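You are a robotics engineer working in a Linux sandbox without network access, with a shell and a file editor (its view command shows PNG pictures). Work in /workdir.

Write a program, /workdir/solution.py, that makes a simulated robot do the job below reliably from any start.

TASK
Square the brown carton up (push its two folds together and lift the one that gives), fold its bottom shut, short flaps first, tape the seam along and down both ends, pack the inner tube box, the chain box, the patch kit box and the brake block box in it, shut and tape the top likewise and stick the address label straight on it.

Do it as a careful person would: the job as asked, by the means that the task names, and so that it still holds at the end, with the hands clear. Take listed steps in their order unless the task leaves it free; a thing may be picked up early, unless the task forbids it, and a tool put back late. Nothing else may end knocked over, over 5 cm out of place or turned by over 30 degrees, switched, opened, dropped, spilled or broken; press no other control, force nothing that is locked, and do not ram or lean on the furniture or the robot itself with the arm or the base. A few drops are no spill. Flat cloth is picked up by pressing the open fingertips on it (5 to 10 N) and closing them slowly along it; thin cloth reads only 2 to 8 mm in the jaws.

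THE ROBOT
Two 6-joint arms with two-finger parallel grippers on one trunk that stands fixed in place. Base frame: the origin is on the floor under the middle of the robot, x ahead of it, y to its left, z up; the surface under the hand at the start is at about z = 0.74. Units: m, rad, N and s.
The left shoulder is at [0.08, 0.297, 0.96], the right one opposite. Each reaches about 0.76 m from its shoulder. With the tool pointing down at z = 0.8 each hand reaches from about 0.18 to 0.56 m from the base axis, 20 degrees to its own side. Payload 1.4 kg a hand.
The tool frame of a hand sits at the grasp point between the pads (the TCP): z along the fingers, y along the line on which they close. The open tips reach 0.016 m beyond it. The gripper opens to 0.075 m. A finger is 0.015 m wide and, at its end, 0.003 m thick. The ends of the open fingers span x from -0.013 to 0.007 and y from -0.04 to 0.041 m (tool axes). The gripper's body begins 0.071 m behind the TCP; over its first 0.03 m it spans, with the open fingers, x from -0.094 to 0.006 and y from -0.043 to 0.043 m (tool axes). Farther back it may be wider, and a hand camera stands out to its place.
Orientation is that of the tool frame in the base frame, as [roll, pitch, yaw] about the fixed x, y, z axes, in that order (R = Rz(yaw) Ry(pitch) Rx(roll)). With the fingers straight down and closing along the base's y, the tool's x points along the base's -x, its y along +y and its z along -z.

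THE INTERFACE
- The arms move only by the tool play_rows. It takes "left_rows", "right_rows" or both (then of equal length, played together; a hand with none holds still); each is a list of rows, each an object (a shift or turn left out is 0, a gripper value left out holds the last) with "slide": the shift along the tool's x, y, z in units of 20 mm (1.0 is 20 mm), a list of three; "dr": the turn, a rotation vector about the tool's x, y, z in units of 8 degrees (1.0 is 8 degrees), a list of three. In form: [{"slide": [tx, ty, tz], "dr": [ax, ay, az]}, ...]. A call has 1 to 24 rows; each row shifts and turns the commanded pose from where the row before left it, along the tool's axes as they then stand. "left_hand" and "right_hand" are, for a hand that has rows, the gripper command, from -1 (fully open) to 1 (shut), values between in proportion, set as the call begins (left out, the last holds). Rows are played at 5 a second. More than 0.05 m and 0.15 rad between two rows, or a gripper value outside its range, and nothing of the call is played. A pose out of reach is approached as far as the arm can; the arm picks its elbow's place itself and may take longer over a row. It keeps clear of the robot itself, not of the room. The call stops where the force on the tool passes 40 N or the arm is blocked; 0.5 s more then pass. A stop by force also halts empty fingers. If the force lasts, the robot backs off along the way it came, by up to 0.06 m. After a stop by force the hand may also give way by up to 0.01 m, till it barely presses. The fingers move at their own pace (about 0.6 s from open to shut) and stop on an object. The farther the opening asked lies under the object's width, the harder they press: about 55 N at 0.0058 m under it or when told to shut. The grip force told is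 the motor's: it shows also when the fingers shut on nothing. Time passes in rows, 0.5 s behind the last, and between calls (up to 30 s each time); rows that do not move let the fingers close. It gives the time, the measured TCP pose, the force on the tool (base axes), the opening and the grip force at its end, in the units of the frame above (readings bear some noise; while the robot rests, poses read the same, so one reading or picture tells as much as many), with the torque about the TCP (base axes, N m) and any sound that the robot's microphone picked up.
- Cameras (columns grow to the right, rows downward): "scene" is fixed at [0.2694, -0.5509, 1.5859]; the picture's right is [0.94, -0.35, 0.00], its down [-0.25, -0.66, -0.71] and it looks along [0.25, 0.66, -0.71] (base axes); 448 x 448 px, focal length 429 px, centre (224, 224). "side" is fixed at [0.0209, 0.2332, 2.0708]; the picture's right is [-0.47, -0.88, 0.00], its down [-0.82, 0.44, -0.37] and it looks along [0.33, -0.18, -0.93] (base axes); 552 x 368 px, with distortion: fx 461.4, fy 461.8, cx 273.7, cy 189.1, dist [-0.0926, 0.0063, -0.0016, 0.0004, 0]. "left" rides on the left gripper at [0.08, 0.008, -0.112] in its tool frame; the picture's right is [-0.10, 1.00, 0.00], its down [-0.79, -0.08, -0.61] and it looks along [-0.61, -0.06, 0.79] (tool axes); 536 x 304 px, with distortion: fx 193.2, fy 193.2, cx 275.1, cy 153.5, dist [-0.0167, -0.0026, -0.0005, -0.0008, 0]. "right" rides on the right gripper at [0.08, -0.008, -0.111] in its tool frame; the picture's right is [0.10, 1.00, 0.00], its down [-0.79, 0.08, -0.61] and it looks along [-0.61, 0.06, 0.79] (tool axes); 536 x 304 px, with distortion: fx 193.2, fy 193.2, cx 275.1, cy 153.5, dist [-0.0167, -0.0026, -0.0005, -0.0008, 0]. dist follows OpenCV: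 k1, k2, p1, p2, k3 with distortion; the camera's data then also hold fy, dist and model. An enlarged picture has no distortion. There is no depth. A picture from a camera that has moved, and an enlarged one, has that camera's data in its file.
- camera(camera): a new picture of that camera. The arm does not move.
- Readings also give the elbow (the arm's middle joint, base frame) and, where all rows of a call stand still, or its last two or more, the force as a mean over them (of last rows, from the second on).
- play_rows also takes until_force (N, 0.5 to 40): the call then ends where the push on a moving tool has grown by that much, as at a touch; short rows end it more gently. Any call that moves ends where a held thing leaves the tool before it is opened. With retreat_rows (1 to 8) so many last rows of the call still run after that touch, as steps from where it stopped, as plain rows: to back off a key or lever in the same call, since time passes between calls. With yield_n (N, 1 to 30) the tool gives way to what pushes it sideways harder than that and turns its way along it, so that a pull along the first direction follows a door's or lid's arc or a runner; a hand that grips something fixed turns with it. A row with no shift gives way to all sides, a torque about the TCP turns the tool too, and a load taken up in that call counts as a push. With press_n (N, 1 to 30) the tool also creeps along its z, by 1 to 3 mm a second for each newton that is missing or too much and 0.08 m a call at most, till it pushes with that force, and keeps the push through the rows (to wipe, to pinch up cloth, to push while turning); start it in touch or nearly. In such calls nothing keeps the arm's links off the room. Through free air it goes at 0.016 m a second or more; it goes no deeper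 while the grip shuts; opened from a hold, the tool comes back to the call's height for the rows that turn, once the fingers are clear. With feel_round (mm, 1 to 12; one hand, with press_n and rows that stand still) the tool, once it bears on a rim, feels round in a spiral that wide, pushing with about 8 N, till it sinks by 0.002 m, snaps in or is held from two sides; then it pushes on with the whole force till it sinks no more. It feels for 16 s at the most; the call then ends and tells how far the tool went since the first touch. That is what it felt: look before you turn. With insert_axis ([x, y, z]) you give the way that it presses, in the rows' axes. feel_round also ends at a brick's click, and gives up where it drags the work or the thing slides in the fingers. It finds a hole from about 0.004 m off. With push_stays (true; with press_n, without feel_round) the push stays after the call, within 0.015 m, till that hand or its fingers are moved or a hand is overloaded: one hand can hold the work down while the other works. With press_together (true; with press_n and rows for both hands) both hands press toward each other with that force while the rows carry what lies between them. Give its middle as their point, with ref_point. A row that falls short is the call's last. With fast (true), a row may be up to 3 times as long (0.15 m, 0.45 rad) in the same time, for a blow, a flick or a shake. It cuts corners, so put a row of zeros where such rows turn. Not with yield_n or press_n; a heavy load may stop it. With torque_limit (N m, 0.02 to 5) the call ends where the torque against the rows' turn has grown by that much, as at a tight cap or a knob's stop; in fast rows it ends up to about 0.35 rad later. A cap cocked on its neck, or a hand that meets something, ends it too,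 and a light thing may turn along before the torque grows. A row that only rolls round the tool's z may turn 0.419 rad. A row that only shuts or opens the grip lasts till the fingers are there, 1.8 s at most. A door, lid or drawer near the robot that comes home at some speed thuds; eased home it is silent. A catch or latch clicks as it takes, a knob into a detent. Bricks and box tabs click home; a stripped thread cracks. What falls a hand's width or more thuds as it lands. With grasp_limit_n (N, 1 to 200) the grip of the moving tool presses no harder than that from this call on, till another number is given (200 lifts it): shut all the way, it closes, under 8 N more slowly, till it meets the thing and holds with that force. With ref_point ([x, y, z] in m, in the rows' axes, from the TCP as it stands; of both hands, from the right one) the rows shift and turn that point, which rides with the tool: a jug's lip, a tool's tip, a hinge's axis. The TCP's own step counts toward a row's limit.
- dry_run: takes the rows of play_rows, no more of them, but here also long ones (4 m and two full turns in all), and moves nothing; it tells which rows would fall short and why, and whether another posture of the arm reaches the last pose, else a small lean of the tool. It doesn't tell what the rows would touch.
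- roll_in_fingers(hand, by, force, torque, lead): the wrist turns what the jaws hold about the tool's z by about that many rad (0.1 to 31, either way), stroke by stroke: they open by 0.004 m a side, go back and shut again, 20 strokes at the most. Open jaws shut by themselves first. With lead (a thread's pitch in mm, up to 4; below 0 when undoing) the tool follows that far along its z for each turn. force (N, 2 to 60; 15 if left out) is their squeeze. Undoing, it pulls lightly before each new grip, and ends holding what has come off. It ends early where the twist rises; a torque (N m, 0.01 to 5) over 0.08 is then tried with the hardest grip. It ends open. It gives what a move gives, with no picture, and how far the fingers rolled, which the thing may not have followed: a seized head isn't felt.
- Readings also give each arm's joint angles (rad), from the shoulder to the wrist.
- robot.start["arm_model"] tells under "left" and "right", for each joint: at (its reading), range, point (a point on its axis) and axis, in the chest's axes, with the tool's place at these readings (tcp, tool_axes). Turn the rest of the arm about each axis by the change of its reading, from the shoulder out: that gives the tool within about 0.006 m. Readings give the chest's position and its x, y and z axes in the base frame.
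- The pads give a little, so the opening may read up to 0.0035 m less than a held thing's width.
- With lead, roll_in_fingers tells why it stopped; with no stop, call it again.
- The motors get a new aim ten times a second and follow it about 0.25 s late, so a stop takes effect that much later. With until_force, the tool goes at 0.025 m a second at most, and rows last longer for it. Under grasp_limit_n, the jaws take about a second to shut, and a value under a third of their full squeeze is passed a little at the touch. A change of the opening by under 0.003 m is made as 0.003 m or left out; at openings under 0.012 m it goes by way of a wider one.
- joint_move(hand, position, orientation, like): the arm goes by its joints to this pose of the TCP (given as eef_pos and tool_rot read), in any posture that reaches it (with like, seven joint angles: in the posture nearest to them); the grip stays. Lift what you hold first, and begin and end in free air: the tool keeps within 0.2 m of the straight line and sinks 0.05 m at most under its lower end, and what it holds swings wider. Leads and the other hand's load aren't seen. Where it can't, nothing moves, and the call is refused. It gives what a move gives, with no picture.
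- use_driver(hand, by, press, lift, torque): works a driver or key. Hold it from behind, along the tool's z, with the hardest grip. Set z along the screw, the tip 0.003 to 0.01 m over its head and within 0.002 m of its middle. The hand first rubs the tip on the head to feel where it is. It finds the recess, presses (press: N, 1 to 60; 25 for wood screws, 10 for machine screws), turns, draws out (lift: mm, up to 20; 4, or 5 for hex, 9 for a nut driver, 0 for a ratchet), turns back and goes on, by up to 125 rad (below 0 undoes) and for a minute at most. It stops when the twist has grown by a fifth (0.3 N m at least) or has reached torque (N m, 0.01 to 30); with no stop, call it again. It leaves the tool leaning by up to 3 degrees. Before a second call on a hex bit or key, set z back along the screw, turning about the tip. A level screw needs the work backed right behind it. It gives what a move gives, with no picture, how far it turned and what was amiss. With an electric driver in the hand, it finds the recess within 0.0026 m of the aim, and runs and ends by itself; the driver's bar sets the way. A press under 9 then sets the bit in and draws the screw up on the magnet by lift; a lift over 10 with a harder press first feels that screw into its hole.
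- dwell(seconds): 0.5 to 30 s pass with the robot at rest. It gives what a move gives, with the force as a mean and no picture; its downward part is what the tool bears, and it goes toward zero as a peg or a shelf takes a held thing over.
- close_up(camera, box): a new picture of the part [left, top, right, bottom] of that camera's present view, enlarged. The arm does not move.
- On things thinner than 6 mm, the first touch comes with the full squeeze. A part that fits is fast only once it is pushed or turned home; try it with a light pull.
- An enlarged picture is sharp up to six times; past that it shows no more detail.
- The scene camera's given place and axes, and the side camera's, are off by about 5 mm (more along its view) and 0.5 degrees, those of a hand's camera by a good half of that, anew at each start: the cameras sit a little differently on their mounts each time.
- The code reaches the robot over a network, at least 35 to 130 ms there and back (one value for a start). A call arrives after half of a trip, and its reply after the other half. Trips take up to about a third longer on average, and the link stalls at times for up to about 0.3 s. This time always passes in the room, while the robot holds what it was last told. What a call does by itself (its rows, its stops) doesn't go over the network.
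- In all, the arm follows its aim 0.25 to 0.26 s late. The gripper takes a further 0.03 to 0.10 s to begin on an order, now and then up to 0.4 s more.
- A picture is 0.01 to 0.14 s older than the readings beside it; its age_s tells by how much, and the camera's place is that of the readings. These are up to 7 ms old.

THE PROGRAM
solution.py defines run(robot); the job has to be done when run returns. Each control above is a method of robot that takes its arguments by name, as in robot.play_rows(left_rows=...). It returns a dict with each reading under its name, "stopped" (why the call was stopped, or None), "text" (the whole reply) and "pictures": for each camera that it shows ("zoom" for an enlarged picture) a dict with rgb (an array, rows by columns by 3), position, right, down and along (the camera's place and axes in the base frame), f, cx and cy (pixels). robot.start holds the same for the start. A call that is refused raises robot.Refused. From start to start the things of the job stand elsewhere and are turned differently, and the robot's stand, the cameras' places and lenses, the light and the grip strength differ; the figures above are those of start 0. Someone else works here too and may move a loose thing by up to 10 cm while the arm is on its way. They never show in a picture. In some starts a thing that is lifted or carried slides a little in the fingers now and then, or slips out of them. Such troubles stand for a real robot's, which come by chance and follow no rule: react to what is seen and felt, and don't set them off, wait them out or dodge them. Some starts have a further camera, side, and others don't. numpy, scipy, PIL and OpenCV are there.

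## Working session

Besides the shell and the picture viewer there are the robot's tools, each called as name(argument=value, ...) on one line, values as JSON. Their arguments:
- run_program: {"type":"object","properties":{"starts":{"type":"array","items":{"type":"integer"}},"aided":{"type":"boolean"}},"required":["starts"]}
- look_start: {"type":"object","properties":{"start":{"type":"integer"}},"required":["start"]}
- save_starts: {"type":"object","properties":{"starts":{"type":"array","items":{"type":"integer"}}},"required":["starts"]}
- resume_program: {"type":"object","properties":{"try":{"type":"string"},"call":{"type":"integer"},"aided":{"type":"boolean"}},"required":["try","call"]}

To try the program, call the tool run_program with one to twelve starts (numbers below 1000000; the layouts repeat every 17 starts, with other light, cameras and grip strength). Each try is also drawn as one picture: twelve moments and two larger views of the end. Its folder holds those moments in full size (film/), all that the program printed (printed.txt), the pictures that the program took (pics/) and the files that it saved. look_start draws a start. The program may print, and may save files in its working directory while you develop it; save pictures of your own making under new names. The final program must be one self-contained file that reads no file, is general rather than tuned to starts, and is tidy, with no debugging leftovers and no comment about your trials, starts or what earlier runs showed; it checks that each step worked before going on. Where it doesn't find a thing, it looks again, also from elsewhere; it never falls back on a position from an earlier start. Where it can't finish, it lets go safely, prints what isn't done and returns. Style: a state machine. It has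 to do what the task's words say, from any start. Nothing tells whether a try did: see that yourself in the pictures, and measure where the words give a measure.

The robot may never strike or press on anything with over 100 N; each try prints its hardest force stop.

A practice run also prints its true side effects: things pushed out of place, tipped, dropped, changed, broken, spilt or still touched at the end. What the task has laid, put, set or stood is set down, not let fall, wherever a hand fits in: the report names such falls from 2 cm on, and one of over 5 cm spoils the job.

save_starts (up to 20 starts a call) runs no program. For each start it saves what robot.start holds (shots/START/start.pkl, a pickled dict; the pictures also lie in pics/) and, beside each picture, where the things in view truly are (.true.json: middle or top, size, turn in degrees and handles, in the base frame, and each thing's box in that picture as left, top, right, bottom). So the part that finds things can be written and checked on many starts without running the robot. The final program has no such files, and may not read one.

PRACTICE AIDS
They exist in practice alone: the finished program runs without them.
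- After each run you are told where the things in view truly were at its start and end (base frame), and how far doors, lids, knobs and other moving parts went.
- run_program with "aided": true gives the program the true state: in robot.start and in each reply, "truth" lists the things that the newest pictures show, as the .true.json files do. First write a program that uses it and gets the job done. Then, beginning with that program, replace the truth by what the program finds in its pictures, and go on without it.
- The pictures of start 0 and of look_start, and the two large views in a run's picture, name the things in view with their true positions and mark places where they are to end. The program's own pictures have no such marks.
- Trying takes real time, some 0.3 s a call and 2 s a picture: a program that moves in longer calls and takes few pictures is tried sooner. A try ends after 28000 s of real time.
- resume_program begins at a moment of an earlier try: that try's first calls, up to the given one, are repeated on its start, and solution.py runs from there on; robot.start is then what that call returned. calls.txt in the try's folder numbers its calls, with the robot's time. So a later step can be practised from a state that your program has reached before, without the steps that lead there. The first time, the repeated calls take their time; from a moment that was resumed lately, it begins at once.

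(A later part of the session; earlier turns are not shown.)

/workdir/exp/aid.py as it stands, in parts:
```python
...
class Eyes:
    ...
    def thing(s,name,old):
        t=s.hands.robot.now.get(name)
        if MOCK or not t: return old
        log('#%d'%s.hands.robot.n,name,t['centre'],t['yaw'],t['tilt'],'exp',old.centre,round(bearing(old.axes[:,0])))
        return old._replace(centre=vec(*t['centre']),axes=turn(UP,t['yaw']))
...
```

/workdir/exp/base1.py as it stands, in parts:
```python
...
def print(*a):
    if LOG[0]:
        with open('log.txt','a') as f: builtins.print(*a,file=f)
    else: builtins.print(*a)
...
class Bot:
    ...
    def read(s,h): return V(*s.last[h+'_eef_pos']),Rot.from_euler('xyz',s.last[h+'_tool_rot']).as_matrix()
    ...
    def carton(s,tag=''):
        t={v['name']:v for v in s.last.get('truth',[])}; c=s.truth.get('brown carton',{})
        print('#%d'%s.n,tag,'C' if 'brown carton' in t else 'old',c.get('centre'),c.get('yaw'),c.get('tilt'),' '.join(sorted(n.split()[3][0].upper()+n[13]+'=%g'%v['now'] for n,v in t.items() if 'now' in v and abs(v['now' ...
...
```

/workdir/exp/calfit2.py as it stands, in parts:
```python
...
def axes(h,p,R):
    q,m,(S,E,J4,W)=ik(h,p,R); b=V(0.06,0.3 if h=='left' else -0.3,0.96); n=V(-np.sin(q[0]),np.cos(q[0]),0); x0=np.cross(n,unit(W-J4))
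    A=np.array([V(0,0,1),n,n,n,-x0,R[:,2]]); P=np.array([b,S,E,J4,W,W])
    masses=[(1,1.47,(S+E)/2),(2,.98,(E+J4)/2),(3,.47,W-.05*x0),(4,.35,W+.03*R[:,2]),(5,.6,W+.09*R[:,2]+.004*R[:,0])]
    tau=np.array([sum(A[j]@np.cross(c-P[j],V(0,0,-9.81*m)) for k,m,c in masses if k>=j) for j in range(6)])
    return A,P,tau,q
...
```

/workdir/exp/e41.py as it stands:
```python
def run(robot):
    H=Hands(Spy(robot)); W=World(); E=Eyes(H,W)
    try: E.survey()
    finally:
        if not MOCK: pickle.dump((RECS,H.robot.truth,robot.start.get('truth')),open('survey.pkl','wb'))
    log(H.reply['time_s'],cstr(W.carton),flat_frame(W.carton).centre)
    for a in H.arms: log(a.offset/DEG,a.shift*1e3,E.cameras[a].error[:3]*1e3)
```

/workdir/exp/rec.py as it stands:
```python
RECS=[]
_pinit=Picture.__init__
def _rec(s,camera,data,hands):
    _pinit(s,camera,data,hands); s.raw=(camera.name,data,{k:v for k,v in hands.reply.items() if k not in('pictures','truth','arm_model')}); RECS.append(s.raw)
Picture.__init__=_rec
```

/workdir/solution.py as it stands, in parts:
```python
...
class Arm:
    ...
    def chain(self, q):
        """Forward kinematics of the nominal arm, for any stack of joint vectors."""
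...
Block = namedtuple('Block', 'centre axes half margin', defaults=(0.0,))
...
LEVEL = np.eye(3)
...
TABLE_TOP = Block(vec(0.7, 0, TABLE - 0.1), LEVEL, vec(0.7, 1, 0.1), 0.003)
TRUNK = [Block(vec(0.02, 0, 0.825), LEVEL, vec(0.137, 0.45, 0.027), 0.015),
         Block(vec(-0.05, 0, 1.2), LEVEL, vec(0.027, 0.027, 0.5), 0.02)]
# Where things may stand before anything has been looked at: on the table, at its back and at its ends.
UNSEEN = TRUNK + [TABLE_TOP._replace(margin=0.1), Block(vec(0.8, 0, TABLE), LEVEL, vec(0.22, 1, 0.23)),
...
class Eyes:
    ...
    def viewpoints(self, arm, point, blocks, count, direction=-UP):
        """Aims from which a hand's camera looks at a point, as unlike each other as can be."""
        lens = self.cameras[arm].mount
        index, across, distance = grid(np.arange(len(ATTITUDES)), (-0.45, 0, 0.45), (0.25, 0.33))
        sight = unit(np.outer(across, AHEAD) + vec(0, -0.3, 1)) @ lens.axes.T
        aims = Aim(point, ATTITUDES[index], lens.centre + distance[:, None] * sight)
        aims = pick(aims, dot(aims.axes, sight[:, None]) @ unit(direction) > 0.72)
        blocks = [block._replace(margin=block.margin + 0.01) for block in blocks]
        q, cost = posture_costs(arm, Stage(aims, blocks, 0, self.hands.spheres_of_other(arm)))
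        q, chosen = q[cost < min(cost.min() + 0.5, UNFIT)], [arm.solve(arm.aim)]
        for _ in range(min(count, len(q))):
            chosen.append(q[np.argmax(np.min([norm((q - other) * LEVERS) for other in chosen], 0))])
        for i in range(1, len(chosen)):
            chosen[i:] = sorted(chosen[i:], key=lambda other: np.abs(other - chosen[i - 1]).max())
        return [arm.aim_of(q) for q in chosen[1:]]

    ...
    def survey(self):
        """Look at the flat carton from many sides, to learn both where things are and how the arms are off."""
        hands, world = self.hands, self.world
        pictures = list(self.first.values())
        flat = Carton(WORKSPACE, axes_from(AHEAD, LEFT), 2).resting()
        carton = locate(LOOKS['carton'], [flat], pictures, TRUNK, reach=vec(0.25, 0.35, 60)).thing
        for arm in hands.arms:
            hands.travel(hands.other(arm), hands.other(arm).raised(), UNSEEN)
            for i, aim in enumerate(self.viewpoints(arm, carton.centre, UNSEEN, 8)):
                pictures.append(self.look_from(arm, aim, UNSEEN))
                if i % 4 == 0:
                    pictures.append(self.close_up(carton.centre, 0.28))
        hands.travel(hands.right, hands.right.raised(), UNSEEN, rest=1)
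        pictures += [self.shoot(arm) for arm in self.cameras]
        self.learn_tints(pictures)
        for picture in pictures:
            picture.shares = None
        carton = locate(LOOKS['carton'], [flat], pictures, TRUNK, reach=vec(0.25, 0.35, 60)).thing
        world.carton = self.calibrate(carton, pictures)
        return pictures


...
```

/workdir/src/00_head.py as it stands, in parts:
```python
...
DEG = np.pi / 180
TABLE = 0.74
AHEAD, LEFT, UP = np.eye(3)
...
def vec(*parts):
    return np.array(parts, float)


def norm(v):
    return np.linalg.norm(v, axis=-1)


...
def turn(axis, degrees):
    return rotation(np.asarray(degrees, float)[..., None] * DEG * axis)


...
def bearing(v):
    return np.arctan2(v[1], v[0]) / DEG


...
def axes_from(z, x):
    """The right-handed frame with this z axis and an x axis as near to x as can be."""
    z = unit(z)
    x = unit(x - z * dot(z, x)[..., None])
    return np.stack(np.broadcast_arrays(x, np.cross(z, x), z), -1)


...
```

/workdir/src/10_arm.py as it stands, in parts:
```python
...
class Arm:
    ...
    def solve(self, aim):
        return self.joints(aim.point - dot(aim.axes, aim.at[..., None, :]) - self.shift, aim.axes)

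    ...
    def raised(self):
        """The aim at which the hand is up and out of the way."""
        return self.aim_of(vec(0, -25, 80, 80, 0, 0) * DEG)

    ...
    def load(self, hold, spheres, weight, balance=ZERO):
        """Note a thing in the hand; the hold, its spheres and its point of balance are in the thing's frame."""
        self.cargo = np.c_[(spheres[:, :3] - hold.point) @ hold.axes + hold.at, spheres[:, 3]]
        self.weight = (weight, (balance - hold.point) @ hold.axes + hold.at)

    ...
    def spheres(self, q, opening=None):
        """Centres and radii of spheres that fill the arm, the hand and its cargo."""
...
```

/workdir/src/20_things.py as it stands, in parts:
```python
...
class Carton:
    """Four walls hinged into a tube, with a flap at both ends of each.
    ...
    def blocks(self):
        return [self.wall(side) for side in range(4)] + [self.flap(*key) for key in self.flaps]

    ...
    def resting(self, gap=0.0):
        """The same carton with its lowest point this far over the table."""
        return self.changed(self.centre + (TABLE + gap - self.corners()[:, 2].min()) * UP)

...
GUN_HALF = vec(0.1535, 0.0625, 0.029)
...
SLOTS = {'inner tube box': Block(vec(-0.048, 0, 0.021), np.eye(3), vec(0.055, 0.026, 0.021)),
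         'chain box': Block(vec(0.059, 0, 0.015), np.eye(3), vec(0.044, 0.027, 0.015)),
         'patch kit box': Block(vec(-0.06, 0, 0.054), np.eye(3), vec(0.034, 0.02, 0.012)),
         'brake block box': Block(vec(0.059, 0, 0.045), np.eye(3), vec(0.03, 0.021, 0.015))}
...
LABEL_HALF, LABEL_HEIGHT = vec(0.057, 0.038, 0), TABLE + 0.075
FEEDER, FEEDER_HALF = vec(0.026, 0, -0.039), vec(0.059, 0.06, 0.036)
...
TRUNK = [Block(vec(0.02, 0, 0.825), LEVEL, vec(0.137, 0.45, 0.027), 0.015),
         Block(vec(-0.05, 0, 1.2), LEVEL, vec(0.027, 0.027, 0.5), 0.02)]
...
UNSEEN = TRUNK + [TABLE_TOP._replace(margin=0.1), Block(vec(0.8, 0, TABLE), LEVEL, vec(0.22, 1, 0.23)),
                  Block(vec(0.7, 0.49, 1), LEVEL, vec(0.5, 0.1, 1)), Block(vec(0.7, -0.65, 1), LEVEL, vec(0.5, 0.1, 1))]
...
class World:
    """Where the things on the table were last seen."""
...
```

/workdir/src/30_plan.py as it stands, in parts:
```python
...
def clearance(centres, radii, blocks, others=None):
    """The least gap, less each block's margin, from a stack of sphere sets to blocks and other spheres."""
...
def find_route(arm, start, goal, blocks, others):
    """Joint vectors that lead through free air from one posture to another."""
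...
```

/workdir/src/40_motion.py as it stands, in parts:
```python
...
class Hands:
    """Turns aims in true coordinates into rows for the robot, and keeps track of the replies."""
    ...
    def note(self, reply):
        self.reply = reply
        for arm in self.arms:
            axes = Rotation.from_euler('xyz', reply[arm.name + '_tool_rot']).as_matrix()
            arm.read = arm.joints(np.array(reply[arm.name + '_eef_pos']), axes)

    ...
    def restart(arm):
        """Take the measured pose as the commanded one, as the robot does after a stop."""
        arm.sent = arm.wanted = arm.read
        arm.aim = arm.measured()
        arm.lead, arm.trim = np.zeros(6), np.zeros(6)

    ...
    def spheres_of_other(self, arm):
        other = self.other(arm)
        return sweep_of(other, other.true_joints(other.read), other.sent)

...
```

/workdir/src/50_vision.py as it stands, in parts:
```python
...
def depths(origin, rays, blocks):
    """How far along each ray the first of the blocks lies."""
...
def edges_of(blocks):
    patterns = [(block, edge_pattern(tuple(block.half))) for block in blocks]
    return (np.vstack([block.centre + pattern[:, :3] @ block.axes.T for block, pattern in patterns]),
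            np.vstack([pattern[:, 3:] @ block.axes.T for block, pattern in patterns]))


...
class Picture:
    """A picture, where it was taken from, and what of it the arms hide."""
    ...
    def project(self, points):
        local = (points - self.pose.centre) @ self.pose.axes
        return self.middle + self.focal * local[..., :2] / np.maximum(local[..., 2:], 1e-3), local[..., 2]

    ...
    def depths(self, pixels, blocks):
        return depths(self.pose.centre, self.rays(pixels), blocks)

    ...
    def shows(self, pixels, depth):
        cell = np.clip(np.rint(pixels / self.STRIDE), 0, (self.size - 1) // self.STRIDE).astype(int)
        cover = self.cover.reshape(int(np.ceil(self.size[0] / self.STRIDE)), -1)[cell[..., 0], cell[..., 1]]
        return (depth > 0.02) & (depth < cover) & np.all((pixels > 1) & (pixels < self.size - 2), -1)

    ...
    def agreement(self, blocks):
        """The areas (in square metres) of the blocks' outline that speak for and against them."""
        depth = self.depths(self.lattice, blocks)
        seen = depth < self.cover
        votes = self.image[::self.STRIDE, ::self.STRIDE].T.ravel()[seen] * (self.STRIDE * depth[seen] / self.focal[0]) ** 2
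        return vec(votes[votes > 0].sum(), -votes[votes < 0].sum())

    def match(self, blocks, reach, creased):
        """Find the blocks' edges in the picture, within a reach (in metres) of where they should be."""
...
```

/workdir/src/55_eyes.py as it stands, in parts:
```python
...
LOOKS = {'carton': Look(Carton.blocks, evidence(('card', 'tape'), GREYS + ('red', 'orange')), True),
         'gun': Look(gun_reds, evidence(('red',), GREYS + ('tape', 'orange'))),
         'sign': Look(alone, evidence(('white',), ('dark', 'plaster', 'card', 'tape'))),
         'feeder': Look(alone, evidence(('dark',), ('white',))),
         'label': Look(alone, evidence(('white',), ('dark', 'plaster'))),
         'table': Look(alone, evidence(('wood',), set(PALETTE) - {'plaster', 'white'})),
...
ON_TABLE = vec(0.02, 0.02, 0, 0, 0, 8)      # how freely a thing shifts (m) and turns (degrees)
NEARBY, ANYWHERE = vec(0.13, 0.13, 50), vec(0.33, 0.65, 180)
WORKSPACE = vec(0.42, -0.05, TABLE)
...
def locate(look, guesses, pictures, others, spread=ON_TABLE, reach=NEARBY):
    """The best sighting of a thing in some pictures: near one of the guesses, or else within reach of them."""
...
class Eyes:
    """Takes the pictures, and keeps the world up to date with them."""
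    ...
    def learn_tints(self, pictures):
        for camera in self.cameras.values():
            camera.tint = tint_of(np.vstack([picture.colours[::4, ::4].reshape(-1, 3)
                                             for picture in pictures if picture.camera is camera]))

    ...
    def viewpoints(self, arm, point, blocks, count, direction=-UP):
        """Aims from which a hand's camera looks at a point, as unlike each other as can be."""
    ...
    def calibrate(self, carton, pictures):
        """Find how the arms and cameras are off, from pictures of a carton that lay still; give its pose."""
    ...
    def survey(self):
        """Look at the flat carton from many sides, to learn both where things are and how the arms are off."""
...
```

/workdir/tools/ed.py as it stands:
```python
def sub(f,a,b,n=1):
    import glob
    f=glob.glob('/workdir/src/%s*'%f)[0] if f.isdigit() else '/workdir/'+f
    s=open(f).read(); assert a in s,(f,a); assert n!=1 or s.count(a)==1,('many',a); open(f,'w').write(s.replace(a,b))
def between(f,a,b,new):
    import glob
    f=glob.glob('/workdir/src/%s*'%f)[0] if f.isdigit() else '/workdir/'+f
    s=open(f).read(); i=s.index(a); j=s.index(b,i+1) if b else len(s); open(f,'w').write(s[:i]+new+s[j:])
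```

run_program(starts=[13], aided=true)

```text
start 13: the program crashed; ended at 71 s after 32 calls; force stops 0; side effects: none; picture: runs/088_start13/film.png
truly, at the start (base frame, m): brown carton middle [0.251, -0.009, 0.742], turned -85.0 degrees; inner tube box middle [0.255, 0.173, 0.761], turned 6.0 degrees; brown carton inside top [0.206, -0.013, 0.823], turned -85.0 degrees; chain box middle [0.253, 0.266, 0.755], turned 4.0 degrees; patch kit box middle [0.441, 0.356, 0.752], turned 10.0 degrees; brake block box middle [0.352, 0.261, 0.755], turned 90.0 degrees; address label middle [0.489, 0.179, 0.815], turned -77.0 degrees; brown carton left wall middle [0.248, 0.021, 0.748], turned to 2.0 degrees (shut 90.0, open 0.0); brown carton left top flap middle [0.335, 0.03, 0.748], turned to 0.0 degrees (shut 90.0, open 0.0); brown carton front top flap middle [0.342, 0.0, 0.742], turned to 0.0 degrees (shut 90.0, open 0.0); brown carton left bottom flap middle [0.161, 0.013, 0.748], turned to 0.0 degrees (shut 90.0, open 0.0); brown carton front bottom flap middle [0.16, -0.017, 0.742], turned to 0.0 degrees (shut 90.0, open 0.0); brown carton back wall middle [0.266, -0.168, 0.751], turned to 178.0 degrees (shut 90.0, open 0.0); brown carton back top flap middle [0.357, -0.159, 0.751], turned to 0.0 degrees (shut 90.0, open 0.0); label feeder middle [0.514, 0.185, 0.777], turned -77.0 degrees; brown carton back bottom flap middle [0.175, -0.176, 0.751], turned to 0.0 degrees (shut 90.0, open 0.0)
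truly, at the end (base frame, m): brown carton middle [0.251, -0.009, 0.742], turned -85.0 degrees; inner tube box middle [0.255, 0.173, 0.761], turned 6.0 degrees; brown carton inside top [0.206, -0.013, 0.823], turned -85.0 degrees; chain box middle [0.253, 0.266, 0.755], turned 4.0 degrees; patch kit box middle [0.441, 0.356, 0.752], turned 10.0 degrees; brake block box middle [0.352, 0.261, 0.755], turned 90.0 degrees; address label middle [0.489, 0.179, 0.815], turned -77.0 degrees; brown carton back bottom flap middle [0.175, -0.176, 0.751], turned to 0.0 degrees (shut 90.0, open 0.0); brown carton right bottom flap middle [0.182, -0.206, 0.745], turned to -0.0 degrees (shut 90.0, open 0.0); brown carton back wall middle [0.266, -0.168, 0.751], turned to 178.0 degrees (shut 90.0, open 0.0); brown carton front bottom flap middle [0.16, -0.017, 0.742], turned to 0.0 degrees (shut 90.0, open 0.0); brown carton right wall middle [0.269, -0.198, 0.745], turned to 2.0 degrees (shut 90.0, open 0.0); brown carton left bottom flap middle [0.161, 0.013, 0.748], turned to 0.0 degrees (shut 90.0, open 0.0); brown carton left wall middle [0.248, 0.021, 0.748], turned to 2.0 degrees (shut 90.0, open 0.0); brown carton back top flap middle [0.357, -0.159, 0.751], turned to 0.0 degrees (shut 90.0, open 0.0); brown carton right top flap middle [0.356, -0.19, 0.745], turned to -0.0 degrees (shut 90.0, open 0.0)
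truly, parts that move: brown carton left wall turns from 90 (shut) to 0 (open) degrees: 2 at the start, 2 to 2 on the way, 2 at the end; brown carton left top flap turns from 90 (shut) to 0 (open) degrees: 0 at the start, 0 to 0 on the way, 0 at the end; brown carton front top flap turns from 90 (shut) to 0 (open) degrees: 0 at the start, 0 to 0 on the way, 0 at the end; brown carton left bottom flap turns from 90 (shut) to 0 (open) degrees: 0 at the start, 0 to 0 on the way, 0 at the end; brown carton front bottom flap turns from 90 (shut) to 0 (open) degrees: 0 at the start, 0 to 0 on the way, 0 at the end; brown carton back wall turns from 90 (shut) to 0 (open) degrees: 178 at the start, 178 to 178 on the way, 178 at the end; brown carton back top flap turns from 90 (shut) to 0 (open) degrees: 0 at the start, 0 to 0 on the way, 0 at the end; brown carton back bottom flap turns from 90 (shut) to 0 (open) degrees: 0 at the start, 0 to 0 on the way, 0 at the end
Traceback (most recent call last):
  File "solution.py", line 1542, in run
    try: E.survey()
         ~~~~~~~~^^
  File "solution.py", line 1406, in survey
    pictures.append(self.look_from(arm, aim, UNSEEN))
                    ~~~~~~~~~~~~~~^^^^^^^^^^^^^^^^^^
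  File "solution.py", line 1374, in look_from
    self.hands.travel(arm, aim, blocks, rest=1)
    ~~~~~~~~~~~~~~~~~^^^^^^^^^^^^^^^^^^^^^^^^^^
  File "solution.py", line 1043, in travel
    self.move({arm: path[:-1] + [goal]}, step=0.04, rest=rest)
    ~~~~~~~~~^^^^^^^^^^^^^^^^^^^^^^^^^^^^^^^^^^^^^^^^^^^^^^^^^
  File "solution.py", line 993, in move
    raise Trouble(f'a move was cut short: {fault}')
<run_path>.Trouble: a move was cut short: out of reach
```

```bash
cd /workdir; for d in runs/088*; do echo $d; cat $d/log.txt; done
```

```text
runs/088_start13
   #32 None ["right hand out of reach, approached as far as the arm can: row 17 (row 17: the arm would meet the robot's body; short by 0.01 m and 0.087 rad)"]
```

```bash
cd /workdir; tail -3 runs/088_start13/calls.txt | cut -c1-300; cat > exp/replay.py <<'EOF'
import sys,time,pickle,glob,json,os
exec(''.join(open(f).read() for f in sorted(glob.glob('/workdir/src/*.py'))+['/workdir/exp/dev.py']))
def draw(p,blocks,reach=None,creased=True,rgb=None,k=1):
    im=np.uint8(np.dstack([np.clip(p.image*60+128,0,255)]*3)) if rgb is None else rgb[...,::-1].copy(); im=cv2.resize(im,None,fx=k,fy=k)
    pts=edges_of(blocks)[0]; u,d=p.project(pts); ok=p.shows(u,d)&(d<p.depths(u,blocks)+.002)
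    cv=cv2.resize(np.uint8(p.arms.reshape(int(np.ceil(p.size[0]/4)),-1).T<2),im.shape[1::-1],interpolation=0); im[...,0]=np.where(cv,150,im[...,0])
    for a in u[ok]: cv2.circle(im,tuple(np.int32((a+.5)*k)),1,(0,0,255),-1)
    if reach:
        for a in p.match(blocks,reach,creased).pixels: cv2.circle(im,tuple(np.int32((a+.5)*k)),0,(0,255,0),-1)
    return im
def show(ims,cols,scale=1):
    h,w=max(i.shape[0] for i in ims),max(i.shape[1] for i in ims); M=np.zeros((h*-(-len(ims)//cols),w*cols,3),np.uint8)
    for j,i in enumerate(ims): M[j//cols*h:j//cols*h+i.shape[0],j%cols*w:j%cols*w+i.shape[1]]=i
    cv2.imwrite('/workdir/view/a.png',cv2.resize(M,None,fx=scale,fy=scale,interpolation=cv2.INTER_AREA))
EOF
cat > /tmp/t2.py <<'EOF'
exec(open('/workdir/exp/replay.py').read())
R,_,_=pickle.load(open('/workdir/runs/088_start13/survey.pkl','rb')); print(len(R),[r[0][0] for r in R])
class Rb: pass
r=Rb(); r.start={**R[0][2],'pictures':{n:d for n,d,_ in R[:3]}}; H=Hands(r); E=Eyes(H,World())
c=locate(LOOKS['carton'], [Carton(WORKSPACE, axes_from(AHEAD, LEFT), 2).resting()], list(E.first.values()), TRUNK, reach=vec(0.25, 0.35, 60)).thing; print(c.centre)
a=H.right; H.note(R[-1][2]); H.restart(H.left); q0=a.read; a.aim=a.raised(); print(q0/DEG)
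for v in E.viewpoints(a,c.centre,UNSEEN,8): print(a.solve(v)/DEG,v.point)
Q=[a.solve(v) for v in E.viewpoints(a,c.centre,UNSEEN,8)]; i=np.argmin(norm(Q-q0)); q=Q[i]
for s in find_route(a,q,Q[i+1],UNSEEN,H.spheres_of_other(a)):
    for t in np.linspace(0,1,8):
        sp,rr=a.spheres(q+(s-q)*t); g=clearance(sp[:,None],rr[:,None],TRUNK); print((q+(s-q)*t)/DEG,g.min().round(3),g.argmin(),sp[g.argmin()])
    q=s
EOF
python3 /tmp/t2.py
```

```text
30 66.4 s play_rows
31 66.5 s camera
32 71.0 s play_rows
17 ['s', 'l', 'r', 'l', 's', 'l', 'l', 'l', 'l', 's', 'l', 'l', 'l', 'r', 's', 'r', 'r']
[ 0.263 -0.085  0.746]
[  30.569  -41.841  151.12    42.966   14.418 -106.173]
[ 76.516  44.477  70.888  73.956 -28.644 -71.099] [0.268 0.067 0.903]
[ 50.337   2.34  112.282  80.174  -2.49  -89.34 ] [ 0.238 -0.165  0.946]
[  30.474  -41.748  151.715   43.359   14.265 -106.128] [ 0.246 -0.19   0.916]
[108.462 -24.172 158.414  43.046 -44.936 -93.836] [ 0.157 -0.12   0.912]
[ -2.908   5.744 128.942  78.028  32.815  80.154] [ 0.22  -0.181  0.937]
[12.924 40.065 80.466 69.091 28.552 90.47 ] [ 0.422 -0.096  0.893]
[ 46.657  -5.858 140.046  16.864  -8.24   94.527] [ 0.274 -0.045  0.882]
[-19.751 -31.968 168.248  14.525  55.057  84.28 ] [ 0.26 -0.2   0.93]
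[  30.474  -41.748  151.715   43.359   14.265 -106.128] 0.049 1 [ 0.205 -0.205  0.901]
[  35.833  -40.375  151.827   43.702    9.802 -105.005] 0.041 1 [ 0.199 -0.204  0.896]
[  41.193  -39.003  151.938   44.045    5.339 -103.883] 0.035 1 [ 0.194 -0.203  0.892]
[  46.553  -37.631  152.05    44.389    0.875 -102.76 ] 0.03 1 [ 0.19  -0.203  0.889]
[  51.912  -36.259  152.162   44.732   -3.588 -101.638] 0.026 1 [ 0.187 -0.203  0.887]
[  57.272  -34.887  152.274   45.075   -8.051 -100.515] 0.024 1 [ 0.184 -0.202  0.886]
[ 62.632 -33.515 152.386  45.418 -12.515 -99.392] 0.023 1 [ 0.182 -0.201  0.887]
[ 67.991 -32.142 152.497  45.761 -16.978 -98.27 ] 0.023 1 [ 0.18  -0.199  0.888]
[ 67.991 -32.142 152.497  45.761 -16.978 -98.27 ] 0.023 1 [ 0.18  -0.199  0.888]
[ 73.773 -31.004 153.343  45.373 -20.972 -97.636] 0.021 1 [ 0.177 -0.196  0.887]
[ 79.554 -29.865 154.188  44.985 -24.966 -97.003] 0.019 1 [ 0.174 -0.192  0.887]
[ 85.336 -28.726 155.033  44.597 -28.96  -96.37 ] 0.019 1 [ 0.171 -0.188  0.888]
[ 91.117 -27.588 155.879  44.209 -32.954 -95.736] 0.019 1 [ 0.168 -0.183  0.89 ]
[ 96.899 -26.449 156.724  43.821 -36.948 -95.103] 0.021 1 [ 0.164 -0.177  0.892]
[102.68  -25.31  157.569  43.433 -40.942 -94.47 ] 0.022 10 [ 0.082 -0.199  0.901]
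[108.462 -24.172 158.414  43.046 -44.936 -93.836] 0.021 10 [ 0.079 -0.199  0.9  ]
```

```bash
cd /workdir; cd tools; python3 - <<'EOF'
from ed import *
sub('20',"""0.027), 0.015),
""","""0.027), 0.015),
         Block(vec(0.02, 0, 0.875), LEVEL, vec(0.1, 0.37, 0.03), 0.015),
""")
sub('55',"self.viewpoints(arm, carton.centre, UNSEEN, 8)","self.viewpoints(arm, (2 * carton.centre + WORKSPACE) / 3, UNSEEN, 8)")
sub('55',"        q, chosen = q[cost <","        cost += np.maximum(0.27 - arm.chain(q).position[:, 0], 0) * 50\n        q, chosen = q[cost <")
EOF
cd ..; cat src/[0-5]*.py exp/dev.py exp/rec.py exp/e41.py > solution.py; python3 tools/mock.py 3 | tail -1
```

```text
mock ok: 28 calls 440 rows ~108 s, cpu 19.1
```

run_program(starts=[13], aided=true)

```text
start 13: the program ran to its end; ended at 93 s after 47 calls; force stops 0; side effects: none; picture: runs/089_start13/film.png
truly, at the start (base frame, m): brown carton middle [0.251, -0.009, 0.742], turned -85.0 degrees; inner tube box middle [0.255, 0.173, 0.761], turned 6.0 degrees; brown carton inside top [0.206, -0.013, 0.823], turned -85.0 degrees; chain box middle [0.253, 0.266, 0.755], turned 4.0 degrees; patch kit box middle [0.441, 0.356, 0.752], turned 10.0 degrees; brake block box middle [0.352, 0.261, 0.755], turned 90.0 degrees; address label middle [0.489, 0.179, 0.815], turned -77.0 degrees; brown carton left wall middle [0.248, 0.021, 0.748], turned to 2.0 degrees (shut 90.0, open 0.0); brown carton left top flap middle [0.335, 0.03, 0.748], turned to 0.0 degrees (shut 90.0, open 0.0); brown carton front top flap middle [0.342, 0.0, 0.742], turned to 0.0 degrees (shut 90.0, open 0.0); brown carton left bottom flap middle [0.161, 0.013, 0.748], turned to 0.0 degrees (shut 90.0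, open 0.0); brown carton front bottom flap middle [0.16, -0.017, 0.742], turned to 0.0 degrees (shut 90.0, open 0.0); brown carton back wall middle [0.266, -0.168, 0.751], turned to 178.0 degrees (shut 90.0, open 0.0); brown carton back top flap middle [0.357, -0.159, 0.751], turned to 0.0 degrees (shut 90.0, open 0.0); label feeder middle [0.514, 0.185, 0.777], turned -77.0 degrees; brown carton back bottom flap middle [0.175, -0.176, 0.751], turned to 0.0 degrees (shut 90.0, open 0.0)
truly, at the end (base frame, m): inner tube box middle [0.255, 0.173, 0.761], turned 6.0 degrees; brown carton inside top [0.206, -0.013, 0.823], turned -85.0 degrees; chain box middle [0.253, 0.266, 0.755], turned 4.0 degrees; patch kit box middle [0.441, 0.356, 0.752], turned 10.0 degrees; brake block box middle [0.352, 0.261, 0.755], turned 90.0 degrees; address label middle [0.489, 0.179, 0.815], turned -77.0 degrees
truly, parts that move: brown carton left wall turns from 90 (shut) to 0 (open) degrees: 2 at the start, 2 to 2 on the way, 2 at the end; brown carton left top flap turns from 90 (shut) to 0 (open) degrees: 0 at the start, 0 to 0 on the way, 0 at the end; brown carton front top flap turns from 90 (shut) to 0 (open) degrees: 0 at the start, 0 to 0 on the way, 0 at the end; brown carton left bottom flap turns from 90 (shut) to 0 (open) degrees: 0 at the start, 0 to 0 on the way, 0 at the end; brown carton front bottom flap turns from 90 (shut) to 0 (open) degrees: 0 at the start, 0 to 0 on the way, 0 at the end; brown carton back wall turns from 90 (shut) to 0 (open) degrees: 178 at the start, 178 to 178 on the way, 178 at the end; brown carton back top flap turns from 90 (shut) to 0 (open) degrees: 0 at the start, 0 to 0 on the way, 0 at the end; brown carton back bottom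 flap turns from 90 (shut) to 0 (open) degrees: 0 at the start, 0 to 0 on the way, 0 at the end
```

```bash
cd /workdir; for d in runs/089*; do echo $d; cat $d/log.txt; done
```

```text
runs/089_start13
92.3 [ 0.26  -0.088  0.746] yaw 96/0 z [1.  0.1 0. ] th 2  [ 0.252 -0.009  0.74 ]
[-0.306  0.103  0.167 -1.232  1.368 -3.219] [-0.868  1.074  4.724] [ 1.146 -2.086  0.513]
[-0.26   0.554 -0.756 -0.926  1.838 -2.113] [-2.557 -3.268  2.539] [-1.512  1.072  0.281]
```

```bash
cd /workdir; cat >> exp/replay.py <<'EOF'
class Rb: pass
def load_survey(path):
    R,T,T0=pickle.load(open(path,'rb')); r=Rb(); r.start={**R[0][2],'pictures':{n:d for n,d,_ in R[:3]}}; H=Hands(r); W=World(); E=Eyes(H,W); cams={c.name:c for c in E.cameras.values()}; P=[]
    for n,d,rep in R: H.note(rep); P.append(Picture(cams[n],d,H)); P[-1].rgb=cv2.undistort(d['rgb'],np.r_[np.c_[np.diag(P[-1].focal),P[-1].middle],[UP]],np.array(d.get('dist',np.zeros(5))))
    E.learn_tints(P); return E,P,T
EOF
cat > /tmp/t3.py <<'EOF'
exec(open('/workdir/exp/replay.py').read())
E,P,T=load_survey('/workdir/runs/089_start13/survey.pkl'); t=time.time()
flat = Carton(WORKSPACE, axes_from(AHEAD, LEFT), 2).resting()
s=locate(LOOKS['carton'], [flat], P, TRUNK, reach=vec(0.25, 0.35, 60)); print(time.time()-t,s[1:]); C=E.calibrate(s.thing,P); print(time.time()-t)
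print(np.array([p.agreement(C.blocks()) for p in P]).T*100)
O=TRUNK[:1]+C.blocks(); B=[]
def go(n,g,sp=ON_TABLE,reach=ANYWHERE,tn=None):
    t=time.time(); s=locate(LOOKS[n],[g],P,O,sp,reach); tt=T.get(tn or n,{}); print(n,s.thing.centre,'%.1f'%bearing(s.thing.axes[:,0]),s.thing.axes[:,2],'%.2f %.2f'%s[1:],tt.get('centre'),tt.get('yaw'),tt.get('size'),'%.1fs'%(time.time()-t)); B.extend(LOOKS[n].parts(s.thing)); return s.thing
go('sign',Block(vec(.7,-.1,TABLE+.106),turn(LEFT,45),vec(.002,.21,.15)),vec(.02,.02,.02,0,8,8),vec(.2,.3,30),'carton leaflet')
f=go('feeder',Block(WORKSPACE+.036*UP,LEVEL,FEEDER_HALF),tn='label feeder')
go('label',Block(vec(*f.centre[:2],LABEL_HEIGHT),LEVEL,LABEL_HALF+.0002*UP),reach=vec(.05,.05,180),tn='address label')
go('gun',Block(WORKSPACE+.029*UP,LEVEL,GUN_HALF),tn='red tape gun')
for n in SLOTS: go(n,Block(WORKSPACE+SLOTS[n].half[2]*UP,LEVEL,SLOTS[n].half))
O+=B
go('table',Block(WORKSPACE+vec(.1,0,-.002),LEVEL,vec(.325,.6,.002)),vec(.02,.02,0,0,0,0),vec(.2,.2,0))
show([draw(P[i],B,rgb=P[i].rgb) for i in(0,1,2,13,18,20)],3,.85)
EOF
OMP_NUM_THREADS=1 python3 /tmp/t3.py
```

```text
6.583128929138184 (np.float64(65.1843615223449), np.float64(2.4573295063456326))
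14.154386520385742
[[ 6.004  5.296  7.576  7.374  5.641  8.678  5.275  7.668  7.253  6.065  6.096  6.325  6.506  4.477  5.443  5.139  7.209  6.532  6.907  1.918  6.481  6.88   7.542
   5.997  0.     0.   ]
 [ 0.116  0.008  0.042  0.07   0.085  0.044  0.127  0.015  0.019  0.079  0.004  0.016  0.017  0.011  0.075  0.105  0.065  0.009  0.098  0.093  0.041  0.026  0.116
   0.145 -0.    -0.   ]]
sign [ 0.698 -0.177  0.842] 10.0 [0.721 0.117 0.683] 3.66 1.92 [0.667, -0.194, 0.873] -87.0 [0.42, 0.193, 0.265] 4.0s
feeder [0.511 0.187 0.776] -77.2 [0. 0. 1.] 8.85 1.60 [0.514, 0.185, 0.777] -77.0 [0.12, 0.118, 0.075] 3.7s
label [0.488 0.18  0.815] 13.0 [0. 0. 1.] 6.23 0.03 [0.489, 0.179, 0.815] -77.0 [0.076, 0.114, 0.0] 3.5s
gun [ 0.382 -0.418  0.769] -3.9 [0. 0. 1.] 7.84 1.35 [0.381, -0.417, 0.769] -6.0 [0.307, 0.125, 0.058] 4.2s
inner tube box [0.255 0.174 0.761] 5.8 [0. 0. 1.] 6.37 0.23 [0.255, 0.173, 0.761] 6.0 [0.11, 0.052, 0.042] 3.8s
chain box [0.252 0.266 0.755] 5.2 [0. 0. 1.] 4.53 3.19 [0.253, 0.266, 0.755] 4.0 [0.088, 0.054, 0.03] 3.6s
patch kit box [0.439 0.357 0.752] 10.6 [0. 0. 1.] 2.11 0.74 [0.441, 0.356, 0.752] 10.0 [0.068, 0.04, 0.024] 3.6s
brake block box [0.352 0.265 0.755] -91.4 [0. 0. 1.] 3.04 4.12 [0.352, 0.261, 0.755] 90.0 [0.06, 0.042, 0.03] 3.5s
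table [ 0.511 -0.087  0.738] 0.0 [0. 0. 1.] 3.52 0.29 None None None 3.8s
```

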